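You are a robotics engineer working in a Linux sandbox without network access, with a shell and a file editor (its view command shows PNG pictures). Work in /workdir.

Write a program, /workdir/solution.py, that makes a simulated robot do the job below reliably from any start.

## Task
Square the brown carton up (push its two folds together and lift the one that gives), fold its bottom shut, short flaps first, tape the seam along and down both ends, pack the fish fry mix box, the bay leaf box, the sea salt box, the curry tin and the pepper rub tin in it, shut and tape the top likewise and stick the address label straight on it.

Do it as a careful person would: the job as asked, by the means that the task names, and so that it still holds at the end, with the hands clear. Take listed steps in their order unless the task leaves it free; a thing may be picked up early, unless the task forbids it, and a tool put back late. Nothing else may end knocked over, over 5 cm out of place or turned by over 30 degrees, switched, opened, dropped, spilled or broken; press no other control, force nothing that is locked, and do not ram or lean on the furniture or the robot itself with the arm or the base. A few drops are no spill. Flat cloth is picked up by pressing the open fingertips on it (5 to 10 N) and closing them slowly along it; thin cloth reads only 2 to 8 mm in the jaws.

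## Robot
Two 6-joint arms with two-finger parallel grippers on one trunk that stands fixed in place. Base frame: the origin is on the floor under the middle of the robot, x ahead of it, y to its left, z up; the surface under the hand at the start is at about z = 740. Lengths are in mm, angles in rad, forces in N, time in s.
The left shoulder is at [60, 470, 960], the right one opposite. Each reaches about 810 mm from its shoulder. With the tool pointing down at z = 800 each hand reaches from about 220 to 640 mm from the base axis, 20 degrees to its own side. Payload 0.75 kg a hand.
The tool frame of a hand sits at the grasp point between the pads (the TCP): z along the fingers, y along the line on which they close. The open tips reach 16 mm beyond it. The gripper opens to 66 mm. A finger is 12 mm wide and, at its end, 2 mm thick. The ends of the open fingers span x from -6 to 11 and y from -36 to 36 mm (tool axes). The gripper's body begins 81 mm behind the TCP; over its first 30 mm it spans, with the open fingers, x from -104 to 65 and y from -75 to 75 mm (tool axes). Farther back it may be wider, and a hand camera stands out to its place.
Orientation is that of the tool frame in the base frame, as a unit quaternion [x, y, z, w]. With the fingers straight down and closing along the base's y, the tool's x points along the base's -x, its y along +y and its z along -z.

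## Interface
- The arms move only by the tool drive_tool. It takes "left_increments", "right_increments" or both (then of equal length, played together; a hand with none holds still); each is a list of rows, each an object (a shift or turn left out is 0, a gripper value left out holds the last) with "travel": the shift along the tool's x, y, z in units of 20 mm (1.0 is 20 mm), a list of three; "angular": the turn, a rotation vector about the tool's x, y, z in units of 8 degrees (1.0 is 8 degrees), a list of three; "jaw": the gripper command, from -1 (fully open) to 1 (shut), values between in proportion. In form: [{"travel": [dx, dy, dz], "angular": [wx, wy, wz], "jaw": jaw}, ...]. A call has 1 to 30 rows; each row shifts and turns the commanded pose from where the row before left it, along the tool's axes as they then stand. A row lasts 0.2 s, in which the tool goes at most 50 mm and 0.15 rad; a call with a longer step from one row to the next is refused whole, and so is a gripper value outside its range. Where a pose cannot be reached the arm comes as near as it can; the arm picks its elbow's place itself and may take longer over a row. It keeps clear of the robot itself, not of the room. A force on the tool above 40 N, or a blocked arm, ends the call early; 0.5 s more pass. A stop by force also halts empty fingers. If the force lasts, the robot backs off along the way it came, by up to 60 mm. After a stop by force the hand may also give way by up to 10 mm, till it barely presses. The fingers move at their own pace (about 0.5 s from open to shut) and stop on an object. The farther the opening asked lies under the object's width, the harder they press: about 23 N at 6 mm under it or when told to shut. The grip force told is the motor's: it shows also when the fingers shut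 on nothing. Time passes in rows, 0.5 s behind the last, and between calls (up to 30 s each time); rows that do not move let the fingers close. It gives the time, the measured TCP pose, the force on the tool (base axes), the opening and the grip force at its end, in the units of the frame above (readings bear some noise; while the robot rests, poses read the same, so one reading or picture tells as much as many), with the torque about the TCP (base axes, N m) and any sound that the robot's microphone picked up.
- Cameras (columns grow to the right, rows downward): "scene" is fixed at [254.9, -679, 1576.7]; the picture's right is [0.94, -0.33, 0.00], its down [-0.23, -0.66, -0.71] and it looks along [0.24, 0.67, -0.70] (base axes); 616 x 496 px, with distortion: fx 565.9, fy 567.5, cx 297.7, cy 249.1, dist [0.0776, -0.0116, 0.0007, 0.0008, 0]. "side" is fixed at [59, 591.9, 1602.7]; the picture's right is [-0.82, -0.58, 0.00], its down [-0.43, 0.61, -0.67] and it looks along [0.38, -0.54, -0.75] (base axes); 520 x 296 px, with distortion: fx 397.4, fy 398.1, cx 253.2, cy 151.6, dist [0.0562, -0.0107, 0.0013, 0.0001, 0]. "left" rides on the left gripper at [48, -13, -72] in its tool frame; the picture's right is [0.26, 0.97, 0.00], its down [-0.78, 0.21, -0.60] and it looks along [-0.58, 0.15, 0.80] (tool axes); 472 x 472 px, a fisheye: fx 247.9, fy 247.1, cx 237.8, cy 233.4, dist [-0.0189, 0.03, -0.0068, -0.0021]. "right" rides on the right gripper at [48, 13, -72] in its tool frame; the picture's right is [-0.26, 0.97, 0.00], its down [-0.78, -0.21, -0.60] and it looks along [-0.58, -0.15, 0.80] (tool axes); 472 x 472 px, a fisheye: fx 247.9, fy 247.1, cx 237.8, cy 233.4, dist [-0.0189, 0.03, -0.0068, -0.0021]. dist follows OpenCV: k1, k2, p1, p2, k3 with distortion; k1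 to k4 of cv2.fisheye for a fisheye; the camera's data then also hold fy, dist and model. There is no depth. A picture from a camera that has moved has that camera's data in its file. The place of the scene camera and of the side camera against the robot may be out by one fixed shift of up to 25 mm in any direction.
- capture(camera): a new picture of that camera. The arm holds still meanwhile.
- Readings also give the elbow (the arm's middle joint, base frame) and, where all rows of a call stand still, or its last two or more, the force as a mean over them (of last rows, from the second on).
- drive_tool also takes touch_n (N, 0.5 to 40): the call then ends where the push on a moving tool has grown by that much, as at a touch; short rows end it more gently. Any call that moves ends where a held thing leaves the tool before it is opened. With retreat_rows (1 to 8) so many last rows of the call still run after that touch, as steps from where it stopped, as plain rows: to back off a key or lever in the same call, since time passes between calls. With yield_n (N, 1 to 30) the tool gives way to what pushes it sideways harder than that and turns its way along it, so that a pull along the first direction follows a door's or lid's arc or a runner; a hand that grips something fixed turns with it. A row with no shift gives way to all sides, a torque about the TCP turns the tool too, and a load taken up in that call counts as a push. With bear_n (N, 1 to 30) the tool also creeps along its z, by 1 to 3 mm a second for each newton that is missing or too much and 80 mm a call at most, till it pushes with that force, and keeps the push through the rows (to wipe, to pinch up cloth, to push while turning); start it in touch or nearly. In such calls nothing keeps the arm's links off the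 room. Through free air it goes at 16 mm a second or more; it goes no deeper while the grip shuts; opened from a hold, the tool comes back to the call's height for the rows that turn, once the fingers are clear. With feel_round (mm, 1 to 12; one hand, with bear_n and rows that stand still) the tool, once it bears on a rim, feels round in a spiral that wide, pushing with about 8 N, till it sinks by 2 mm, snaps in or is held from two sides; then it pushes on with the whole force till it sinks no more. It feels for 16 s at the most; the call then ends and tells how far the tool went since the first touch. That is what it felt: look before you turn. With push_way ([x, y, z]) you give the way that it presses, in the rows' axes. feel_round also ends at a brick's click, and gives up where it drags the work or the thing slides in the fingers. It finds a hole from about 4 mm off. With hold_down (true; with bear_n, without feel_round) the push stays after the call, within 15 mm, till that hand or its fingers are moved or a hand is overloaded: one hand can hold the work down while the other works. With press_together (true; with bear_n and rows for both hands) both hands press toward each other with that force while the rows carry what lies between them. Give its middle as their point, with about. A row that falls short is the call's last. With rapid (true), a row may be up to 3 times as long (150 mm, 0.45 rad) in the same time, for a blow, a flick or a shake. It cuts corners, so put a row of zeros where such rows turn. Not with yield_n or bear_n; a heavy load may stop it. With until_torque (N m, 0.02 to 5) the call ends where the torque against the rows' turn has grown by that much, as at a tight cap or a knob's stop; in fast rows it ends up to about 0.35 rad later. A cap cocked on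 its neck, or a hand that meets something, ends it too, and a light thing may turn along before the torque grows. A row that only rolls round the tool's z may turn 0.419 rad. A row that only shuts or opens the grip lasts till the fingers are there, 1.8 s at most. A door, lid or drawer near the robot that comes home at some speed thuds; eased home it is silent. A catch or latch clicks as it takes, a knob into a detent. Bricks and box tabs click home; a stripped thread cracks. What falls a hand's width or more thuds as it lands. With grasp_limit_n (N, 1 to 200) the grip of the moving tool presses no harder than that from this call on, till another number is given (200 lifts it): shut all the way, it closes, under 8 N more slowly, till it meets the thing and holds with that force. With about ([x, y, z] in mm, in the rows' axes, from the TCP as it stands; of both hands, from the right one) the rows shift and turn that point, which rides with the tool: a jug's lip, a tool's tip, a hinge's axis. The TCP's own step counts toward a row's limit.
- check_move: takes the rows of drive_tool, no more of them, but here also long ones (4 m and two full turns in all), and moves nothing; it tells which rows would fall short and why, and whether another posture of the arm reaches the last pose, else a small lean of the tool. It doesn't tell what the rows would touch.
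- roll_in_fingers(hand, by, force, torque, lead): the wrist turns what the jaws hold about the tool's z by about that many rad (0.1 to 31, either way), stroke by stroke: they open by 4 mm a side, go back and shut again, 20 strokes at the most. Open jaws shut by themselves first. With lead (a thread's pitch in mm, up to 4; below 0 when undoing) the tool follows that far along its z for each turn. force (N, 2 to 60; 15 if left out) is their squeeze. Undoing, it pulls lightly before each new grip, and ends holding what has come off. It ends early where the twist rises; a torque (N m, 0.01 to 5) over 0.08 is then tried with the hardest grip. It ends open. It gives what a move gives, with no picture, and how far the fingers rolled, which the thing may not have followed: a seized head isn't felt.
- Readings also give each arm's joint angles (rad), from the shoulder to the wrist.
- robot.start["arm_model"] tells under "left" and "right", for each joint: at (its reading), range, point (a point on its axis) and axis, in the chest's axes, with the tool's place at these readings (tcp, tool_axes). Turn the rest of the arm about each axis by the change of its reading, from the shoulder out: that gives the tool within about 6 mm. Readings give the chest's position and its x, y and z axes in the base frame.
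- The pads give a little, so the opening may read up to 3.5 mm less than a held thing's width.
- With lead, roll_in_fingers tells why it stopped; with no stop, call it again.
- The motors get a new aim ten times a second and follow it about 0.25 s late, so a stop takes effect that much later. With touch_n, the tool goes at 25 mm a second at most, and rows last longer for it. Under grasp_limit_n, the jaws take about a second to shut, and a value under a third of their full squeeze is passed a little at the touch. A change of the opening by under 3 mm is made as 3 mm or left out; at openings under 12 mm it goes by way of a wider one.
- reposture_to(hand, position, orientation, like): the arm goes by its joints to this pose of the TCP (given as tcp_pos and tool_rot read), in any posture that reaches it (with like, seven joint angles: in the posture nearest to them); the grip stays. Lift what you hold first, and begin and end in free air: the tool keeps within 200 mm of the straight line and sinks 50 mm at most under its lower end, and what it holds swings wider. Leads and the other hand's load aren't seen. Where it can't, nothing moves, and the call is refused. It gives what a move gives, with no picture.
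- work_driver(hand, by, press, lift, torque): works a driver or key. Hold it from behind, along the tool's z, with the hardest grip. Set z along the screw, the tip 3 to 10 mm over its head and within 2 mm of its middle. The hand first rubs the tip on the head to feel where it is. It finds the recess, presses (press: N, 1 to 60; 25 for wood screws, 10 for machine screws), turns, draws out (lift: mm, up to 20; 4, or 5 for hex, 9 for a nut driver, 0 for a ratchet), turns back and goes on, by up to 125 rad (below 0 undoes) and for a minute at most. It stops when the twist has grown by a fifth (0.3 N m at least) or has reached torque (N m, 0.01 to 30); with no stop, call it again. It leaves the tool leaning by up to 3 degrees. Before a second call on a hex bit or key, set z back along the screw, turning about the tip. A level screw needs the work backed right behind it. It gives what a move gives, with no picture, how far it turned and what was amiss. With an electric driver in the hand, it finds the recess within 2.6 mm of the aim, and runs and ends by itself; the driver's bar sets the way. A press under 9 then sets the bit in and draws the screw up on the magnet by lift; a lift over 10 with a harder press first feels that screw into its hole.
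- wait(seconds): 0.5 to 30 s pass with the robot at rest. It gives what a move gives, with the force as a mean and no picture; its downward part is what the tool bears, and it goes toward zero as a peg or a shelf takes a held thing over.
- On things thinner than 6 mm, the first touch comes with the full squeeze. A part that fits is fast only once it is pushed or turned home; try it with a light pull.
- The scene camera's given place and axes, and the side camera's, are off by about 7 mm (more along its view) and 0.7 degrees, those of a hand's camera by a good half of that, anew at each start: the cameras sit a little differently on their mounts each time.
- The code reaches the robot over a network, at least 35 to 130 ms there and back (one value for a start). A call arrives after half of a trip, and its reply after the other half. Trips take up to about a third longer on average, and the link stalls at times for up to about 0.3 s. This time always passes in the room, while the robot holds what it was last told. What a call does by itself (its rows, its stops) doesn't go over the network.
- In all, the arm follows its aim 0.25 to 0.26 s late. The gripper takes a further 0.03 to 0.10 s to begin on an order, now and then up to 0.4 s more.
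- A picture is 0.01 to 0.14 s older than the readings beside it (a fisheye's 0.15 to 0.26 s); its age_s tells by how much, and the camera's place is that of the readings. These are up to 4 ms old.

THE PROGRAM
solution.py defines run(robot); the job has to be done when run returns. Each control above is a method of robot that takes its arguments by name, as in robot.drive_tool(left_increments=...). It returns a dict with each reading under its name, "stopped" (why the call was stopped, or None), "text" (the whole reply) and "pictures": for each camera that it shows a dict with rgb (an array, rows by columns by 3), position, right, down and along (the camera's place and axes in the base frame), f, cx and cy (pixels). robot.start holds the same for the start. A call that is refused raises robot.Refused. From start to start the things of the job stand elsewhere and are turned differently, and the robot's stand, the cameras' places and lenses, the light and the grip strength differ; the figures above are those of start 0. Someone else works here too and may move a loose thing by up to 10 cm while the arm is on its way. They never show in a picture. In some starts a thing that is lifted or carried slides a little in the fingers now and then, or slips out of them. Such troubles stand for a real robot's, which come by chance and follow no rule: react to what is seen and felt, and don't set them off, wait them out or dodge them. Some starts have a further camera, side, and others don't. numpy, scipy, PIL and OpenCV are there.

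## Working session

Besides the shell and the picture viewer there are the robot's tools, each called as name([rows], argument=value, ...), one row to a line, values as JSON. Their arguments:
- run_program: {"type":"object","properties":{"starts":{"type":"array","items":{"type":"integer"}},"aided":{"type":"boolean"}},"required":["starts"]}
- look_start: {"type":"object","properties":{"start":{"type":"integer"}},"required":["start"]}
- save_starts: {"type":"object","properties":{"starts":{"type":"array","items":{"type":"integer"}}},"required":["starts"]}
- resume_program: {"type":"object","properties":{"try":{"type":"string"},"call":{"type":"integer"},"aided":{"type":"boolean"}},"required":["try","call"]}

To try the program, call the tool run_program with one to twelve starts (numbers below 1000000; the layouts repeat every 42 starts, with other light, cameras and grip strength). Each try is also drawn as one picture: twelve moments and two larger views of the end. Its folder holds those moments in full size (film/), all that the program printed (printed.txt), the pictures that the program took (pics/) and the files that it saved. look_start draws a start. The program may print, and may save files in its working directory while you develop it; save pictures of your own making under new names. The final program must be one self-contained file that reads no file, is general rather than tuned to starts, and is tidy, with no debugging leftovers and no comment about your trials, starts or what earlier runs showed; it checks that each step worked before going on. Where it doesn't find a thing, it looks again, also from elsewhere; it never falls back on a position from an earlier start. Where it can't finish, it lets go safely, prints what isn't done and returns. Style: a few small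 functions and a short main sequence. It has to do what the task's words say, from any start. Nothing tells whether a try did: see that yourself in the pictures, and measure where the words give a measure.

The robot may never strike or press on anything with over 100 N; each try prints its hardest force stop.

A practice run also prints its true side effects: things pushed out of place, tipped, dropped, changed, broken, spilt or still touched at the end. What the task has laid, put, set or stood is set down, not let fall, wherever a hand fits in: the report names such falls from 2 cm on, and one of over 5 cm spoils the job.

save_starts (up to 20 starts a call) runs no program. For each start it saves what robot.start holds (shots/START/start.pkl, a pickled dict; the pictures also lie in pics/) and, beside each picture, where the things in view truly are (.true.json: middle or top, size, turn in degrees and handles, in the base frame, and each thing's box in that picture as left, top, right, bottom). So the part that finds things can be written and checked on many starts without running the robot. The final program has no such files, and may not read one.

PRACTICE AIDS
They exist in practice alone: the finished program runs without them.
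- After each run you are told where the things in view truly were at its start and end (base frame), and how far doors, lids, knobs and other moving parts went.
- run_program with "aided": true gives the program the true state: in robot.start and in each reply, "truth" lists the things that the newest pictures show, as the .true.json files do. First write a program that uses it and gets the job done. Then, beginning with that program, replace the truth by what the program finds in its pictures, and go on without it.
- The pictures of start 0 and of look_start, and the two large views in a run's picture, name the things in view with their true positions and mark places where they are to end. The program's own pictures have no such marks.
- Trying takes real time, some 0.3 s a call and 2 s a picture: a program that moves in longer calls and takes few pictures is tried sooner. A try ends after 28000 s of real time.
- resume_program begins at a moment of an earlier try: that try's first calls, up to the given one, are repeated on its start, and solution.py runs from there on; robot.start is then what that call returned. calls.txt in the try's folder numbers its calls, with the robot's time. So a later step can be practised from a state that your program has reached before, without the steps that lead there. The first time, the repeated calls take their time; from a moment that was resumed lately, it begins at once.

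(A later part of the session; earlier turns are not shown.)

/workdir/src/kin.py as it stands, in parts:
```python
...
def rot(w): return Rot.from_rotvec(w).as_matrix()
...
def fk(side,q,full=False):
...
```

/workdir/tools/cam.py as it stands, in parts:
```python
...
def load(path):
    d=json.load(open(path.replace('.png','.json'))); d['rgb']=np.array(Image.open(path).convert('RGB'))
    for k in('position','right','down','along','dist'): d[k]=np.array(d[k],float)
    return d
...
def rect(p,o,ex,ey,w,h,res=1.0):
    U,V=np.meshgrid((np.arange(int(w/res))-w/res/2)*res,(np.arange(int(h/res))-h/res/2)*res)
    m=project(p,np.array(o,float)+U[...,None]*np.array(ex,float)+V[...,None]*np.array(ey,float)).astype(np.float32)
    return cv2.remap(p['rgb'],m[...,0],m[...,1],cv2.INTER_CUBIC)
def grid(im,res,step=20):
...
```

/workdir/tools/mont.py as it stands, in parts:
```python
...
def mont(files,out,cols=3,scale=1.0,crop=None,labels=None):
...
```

```bash
cd /workdir; cat > tools/idmodel.py <<'E'
import sys,pickle; sys.path.insert(0,'/workdir/src')
from kin import *
np.set_printoptions(precision=2,suppress=True,linewidth=190)
out=pickle.load(open('v/idfit.pkl','rb'))
def grav(s,q):
    T,J,pts=fk(s,q,True); ax=J[3:].T
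    ms=[(0.8,(pts[1]+pts[2])/2+.2*(pts[2]-pts[1]),2),(0.75,(pts[2]+pts[3])/2,4),(0.85,pts[3]+T[:3,2]*85-T[:3,0]*8,6)]
    return np.array([sum(np.cross(p-pts[j],-9.81*m*Z)@ax[j] for m,p,n in ms if j<n) for j in range(6)])/1000
def skew(v): return np.array([[0,-v[2],v[1]],[v[2],0,-v[0]],[-v[1],v[0],0]])
for (run,h),L in out.items():
    s=1 if h=='left' else -1
    L=[dict(d,dir=np.sign(d['qc']-(L[k-1]['qc'] if k else d['qc']))) for k,d in enumerate(L)]
    L=[d for d in L if d['n']>95 and d['sd'][:3].max()<1.6]
    blocks={k:[] for k in('off','cam','base','grav','gsign','dir','gain','sin')}; Yv=[]
    for d in L:
        T,J,pts=fk(s,d['q'],True); J=J.copy(); J[:3]*=np.pi/180; R=T[:3,:3]; g=grav(s,d['q'])
        Yv.append(np.r_[d['dp'],np.degrees(d['x'][3:])])
        blocks['off'].append(J)
        blocks['cam'].append(np.block([[R,-R@skew([-48,0,72])*np.pi/180],[np.zeros((3,3)),R]]))
        blocks['base'].append(np.block([[np.eye(3),-skew(T[:3,3]-pts[0])*np.pi/180],[np.zeros((3,3)),np.eye(3)]]))
        blocks['grav'].append((J*g)[:,1:5]); blocks['gsign'].append((J*np.tanh(g/0.1))[:,3:6]); blocks['dir'].append(J*d['dir']); blocks['gain'].append(J*(d['q']-[0,.3,1.7,0,1.2,0]))
        blocks['sin'].append(np.c_[J*np.sin(2*d['q']),J*np.cos(2*d['q'])])
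    Yv=np.array(Yv); W=np.tile([1,1,1,4,4,4],len(L)); print(run,h,len(L),'raw',np.sqrt((Yv**2).mean(0)))
    for use in(['off'],['off','cam'],['off','cam','base'],['off','cam','base','grav'],['off','cam','base','grav','dir'],['off','cam','base','grav','gsign'],['off','cam','base','grav','gain'],['off','cam','base','grav','sin']):
        A=np.vstack([np.hstack([blocks[u][i] for u in use]) for i in range(len(L))])
        c=np.linalg.solve((A*W[:,None]).T@(A*W[:,None])+0.2*np.eye(A.shape[1]),(A*W[:,None]).T@(Yv.ravel()*W)); r=(A@c).reshape(-1,6)-Yv
        print('  ',use[-1].ljust(6),r.std(0), c if use[-1] in('off','grav') else c[-blocks[use[-1]][0].shape[1]:])
E
python3 tools/idmodel.py
```

```text
005_start27 left 40 raw [4.96 2.49 2.91 1.76 2.06 2.34]
   off    [1.68 1.18 2.21 0.23 0.17 0.25] [-0.63  0.76 -0.73  1.14  1.38 -4.05]
   cam    [1.58 0.86 2.12 0.22 0.19 0.19] [-1.15  1.05  1.56 -0.41 -0.13  1.67]
   base   [1.55 0.76 1.16 0.12 0.1  0.14] [ 4.96  2.21 -3.22 -0.33  0.43  0.18]
   grav   [1.45 0.82 1.05 0.14 0.09 0.15] [-0.19  0.16 -0.27  1.09  1.24 -2.33 -1.91  0.84  2.46 -0.27  0.13  1.63  3.98  2.43 -2.4  -0.53  0.27  0.19 -0.05  0.08  0.38  0.14]
   dir    [1.43 0.81 0.95 0.15 0.1  0.14] [-0.01  0.04 -0.01 -0.01 -0.01 -0.05]
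   gsign  [1.45 0.81 1.05 0.14 0.09 0.15] [-0.03  0.03  0.01]
   gain   [0.93 0.52 0.82 0.13 0.1  0.15] [-0.47 -0.3  -1.15  0.03 -0.53 -0.08]
   sin    [0.97 0.49 0.78 0.13 0.13 0.15] [-0.21 -0.2   0.54  0.01 -0.05  0.02  0.1  -0.17 -0.46 -0.01  0.45 -0.07]
005_start27 right 40 raw [7.3  4.98 7.32 2.62 2.45 3.76]
   off    [5.52 4.9  2.21 0.49 0.4  0.31] [-0.76  1.4  -0.37  2.92  0.24  2.15]
   cam    [1.7  0.79 0.64 0.18 0.27 0.17] [-7.08 -1.47 10.21 -0.38 -0.43  1.71]
   base   [1.43 0.71 0.53 0.11 0.22 0.12] [ 0.31 -4.16 -0.41  0.16  0.24 -0.42]
   grav   [1.34 0.76 0.5  0.13 0.19 0.12] [-0.43  0.34 -0.47  2.79  0.76  0.73 -7.92 -1.31 11.87 -0.56 -0.34  1.82 -0.52 -4.56  0.29  0.13  0.28 -0.43 -0.05 -0.    0.04 -0.15]
   dir    [1.33 0.75 0.49 0.13 0.19 0.12] [-0.   -0.03 -0.01 -0.03  0.02 -0.  ]
   gsign  [1.34 0.75 0.5  0.14 0.19 0.12] [0.03 0.02 0.05]
   gain   [1.1  0.87 0.52 0.12 0.21 0.12] [-0.46  0.65 -0.6   0.05 -0.25 -0.03]
   sin    [1.17 0.81 0.52 0.13 0.21 0.11] [-0.03  0.34  0.27 -0.01  0.1   0.01  0.23 -0.05 -0.1  -0.    0.09  0.03]
005_start32 left 40 raw [2.93 3.22 2.41 1.22 1.75 0.9 ]
   off    [1.85 1.43 1.9  0.24 0.14 0.2 ] [-0.14 -1.06  1.42  1.   -1.49 -2.09]
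   cam    [1.54 1.47 1.81 0.25 0.16 0.22] [ 1.63  0.11 -0.46 -0.21 -0.05  1.01]
   base   [1.13 0.8  1.13 0.11 0.1  0.11] [-5.78  2.76 -3.69 -0.28  0.41  0.08]
   grav   [1.   0.85 1.05 0.12 0.11 0.11] [-0.07 -0.13 -0.36  0.67 -1.56 -0.67  1.09 -0.49  0.19  0.09  0.11  1.08 -6.34  2.87 -3.16 -0.52  0.24  0.07 -0.02  0.11  0.3   0.28]
   dir    [0.97 0.84 0.94 0.13 0.12 0.11] [-0.01  0.05 -0.01 -0.   -0.01 -0.02]
   gsign  [1.   0.85 1.05 0.12 0.11 0.11] [-0.03 -0.01 -0.01]
   gain   [0.61 0.5  0.88 0.11 0.12 0.1 ] [-0.36  0.36 -0.93 -0.01 -0.48 -0.07]
   sin    [0.66 0.49 0.77 0.11 0.15 0.1 ] [-0.08  0.3   0.52  0.03  0.03 -0.01  0.14 -0.14 -0.33  0.    0.39 -0.08]
005_start32 right 40 raw [2.54 2.56 1.63 0.67 0.87 0.45]
   off    [2.22 2.09 1.12 0.2  0.23 0.17] [ 0.26 -0.62  0.65 -0.37 -1.07  0.07]
   cam    [1.47 1.18 0.6  0.18 0.2  0.12] [ 2.45  0.59 -0.51 -0.31  0.13 -0.15]
   base   [1.25 0.73 0.54 0.12 0.2  0.1 ] [-3.97  0.91 -0.09 -0.02 -0.19  0.04]
   grav   [1.19 0.75 0.49 0.13 0.17 0.1 ] [ 0.03  0.7  -0.31 -0.56 -1.04  0.3   2.41  0.69 -0.01 -0.22  0.1  -0.28 -4.81  0.55  0.79  0.02 -0.23  0.03 -0.05  0.02  0.13  0.  ]
   dir    [1.18 0.73 0.5  0.13 0.18 0.1 ] [-0.   -0.01 -0.01 -0.02  0.   -0.02]
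   gsign  [1.18 0.74 0.48 0.13 0.17 0.1 ] [0.01 0.03 0.15]
   gain   [1.   0.73 0.51 0.14 0.18 0.09] [-0.28  0.81 -0.43  0.03 -0.28 -0.03]
   sin    [1.09 0.71 0.57 0.14 0.17 0.08] [-0.1   0.37  0.13  0.03  0.12  0.02  0.05 -0.06 -0.05  0.    0.07  0.02]
```

```bash
cd /workdir; python3 - <<'E'
import sys,pickle; sys.path.insert(0,'tools')
from cam import *; from mont import mont
ims=[];L=[]
for s in(27,10,15,3,12,19,21,35,39):
    p=load(f'shots/{s}/pics/000_scene.png')
    im=rect(p,[500,0,742],[0,-1,0],[-1,0,0],1300,900,2.2)
    ims.append(grid(im,2.2,100));L.append(f'{s}')
mont(ims,'v/a.png',3,1,labels=L)
E
```

```text
(no output)
```

View /workdir/v/a.png

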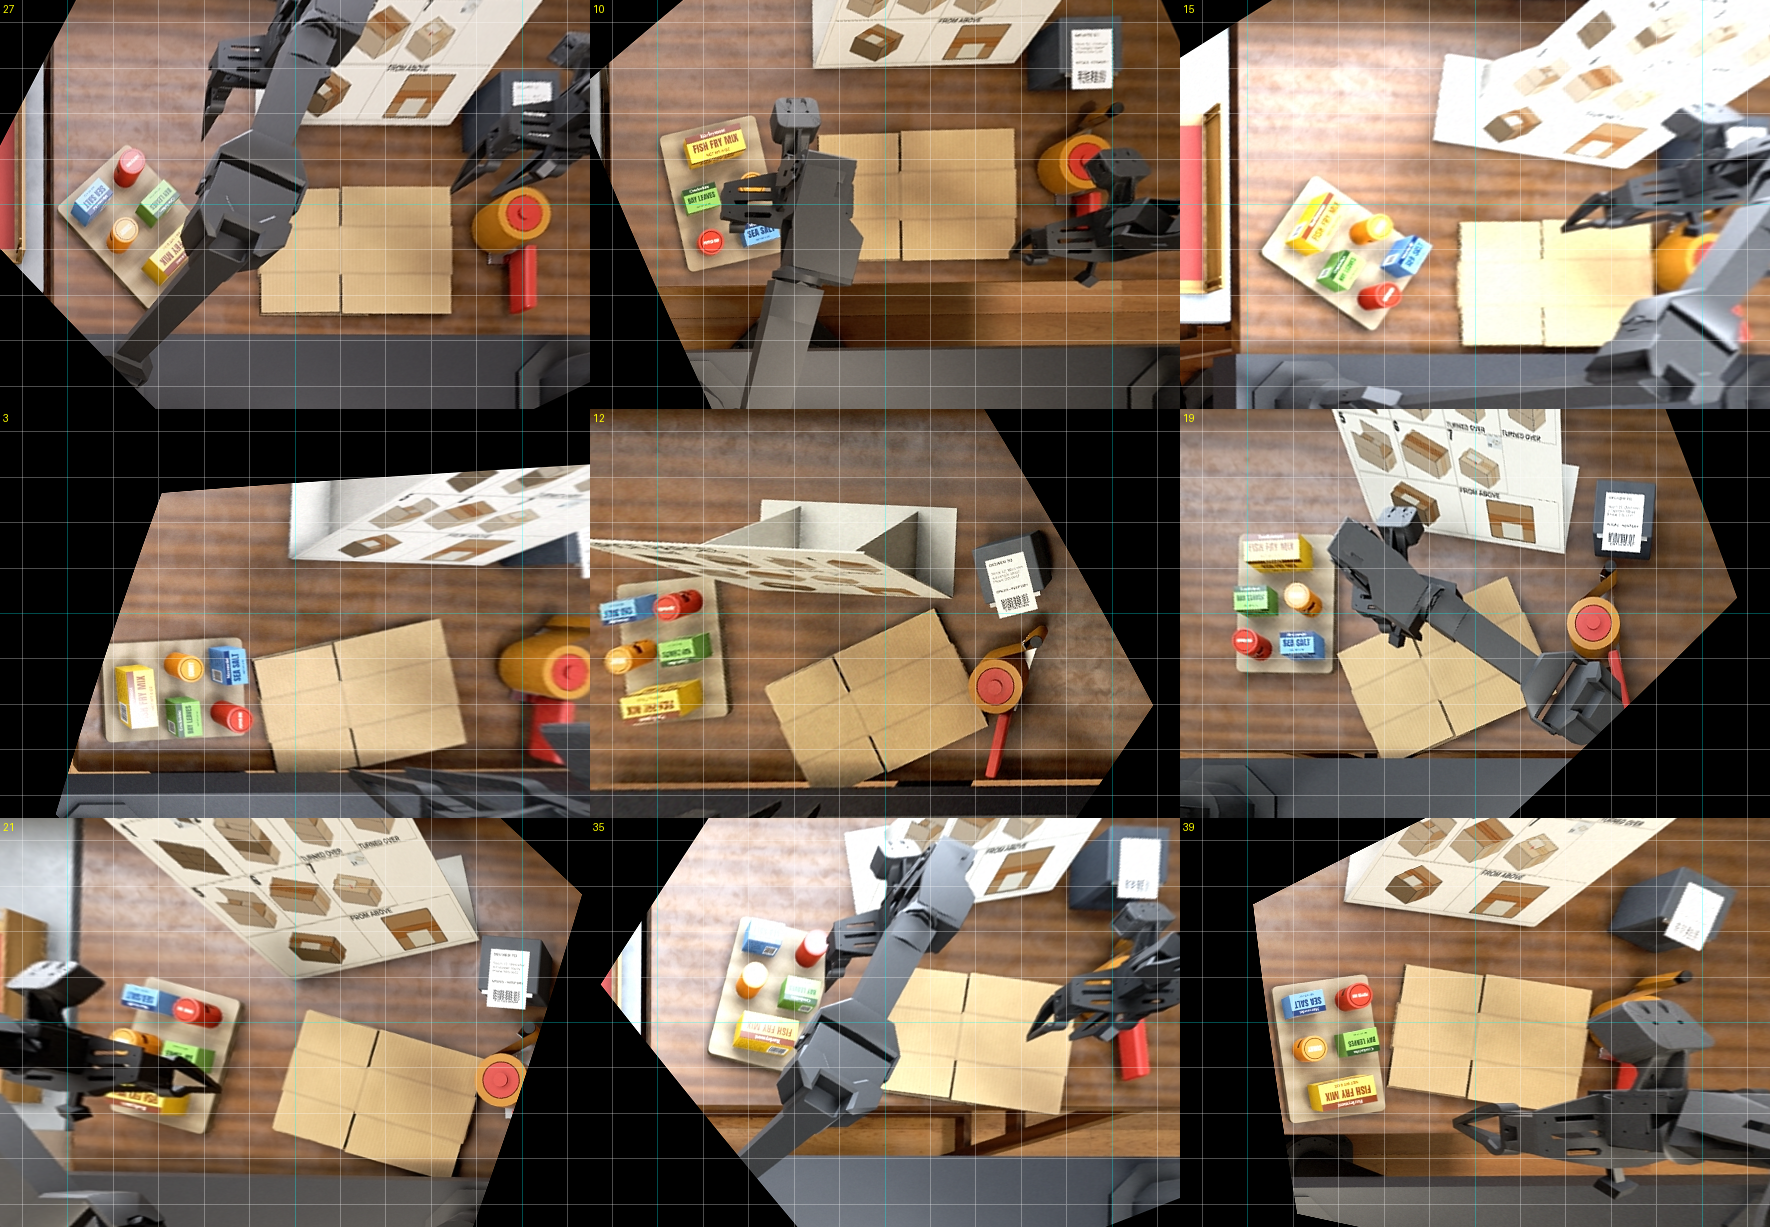

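```bash
cd /workdir; python3 - <<'E'
import sys,pickle; sys.path.insert(0,'tools'); sys.path.insert(0,'src')
from cam import *; from mont import mont; from kin import *
M={('27','left'):[-1.91,0.84,2.46,-0.27,0.13,0],('27','right'):[-7.92,-1.31,11.87,-0.56,-0.34,0],('32','left'):[1.09,-0.49,0.19,0.09,0.11,0],('32','right'):[2.41,0.69,-0.01,-0.22,0.1,0]}
ims=[];L=[]
for s in('27','32'):
    D,st=pickle.load(open(f'runs/005_start{s}/id.pkl','rb'))
    for h in('left','right'):
        p=dict(D[0]['pics'][h]); p['rgb']=np.median([d['pics'][h]['rgb'] for d in D],0).astype(np.uint8)
        w=D[0]['wait']; R=Rot.from_quat(w[h+'_tool_rot']).as_matrix(); m=np.array(M[s,h])
        print(R.T@(p['position']-w[h+'_tcp_pos']),p['f'],p['cx'],p['cy'],p['dist'])
        for use in(0,1):
            q=dict(p); q['position']=R.T@(p['position']-w[h+'_tcp_pos'])+m[:3]*use
            for k in('right','down','along'): q[k]=rot(np.radians(m[3:])*use)@R.T@p[k]
            im=rect(q,[0,0,-5],[0,1,0],[0,0,-1],110,60,0.13); ims.append(grid(np.clip(im*1.5,0,255).astype(np.uint8),.13,10)); L.append(f'{s} {h} {use}')
mont(ims,'v/a.png',2,.8,labels=L)
E
```

```text
[ 48.61894226 -12.17437669 -72.04389638] 247.9 237.8 233.4 [-0.0189  0.03   -0.0068 -0.0021]
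[ 47.47873726  13.46656395 -71.53831955] 247.9 237.8 233.4 [-0.0189  0.03   -0.0068 -0.0021]
[ 48.04679312 -12.95407318 -72.40046726] 247.9 237.8 233.4 [-0.0189  0.03   -0.0068 -0.0021]
[ 49.25894364  12.5901981  -72.50064402] 247.9 237.8 233.4 [-0.0189  0.03   -0.0068 -0.0021]
```

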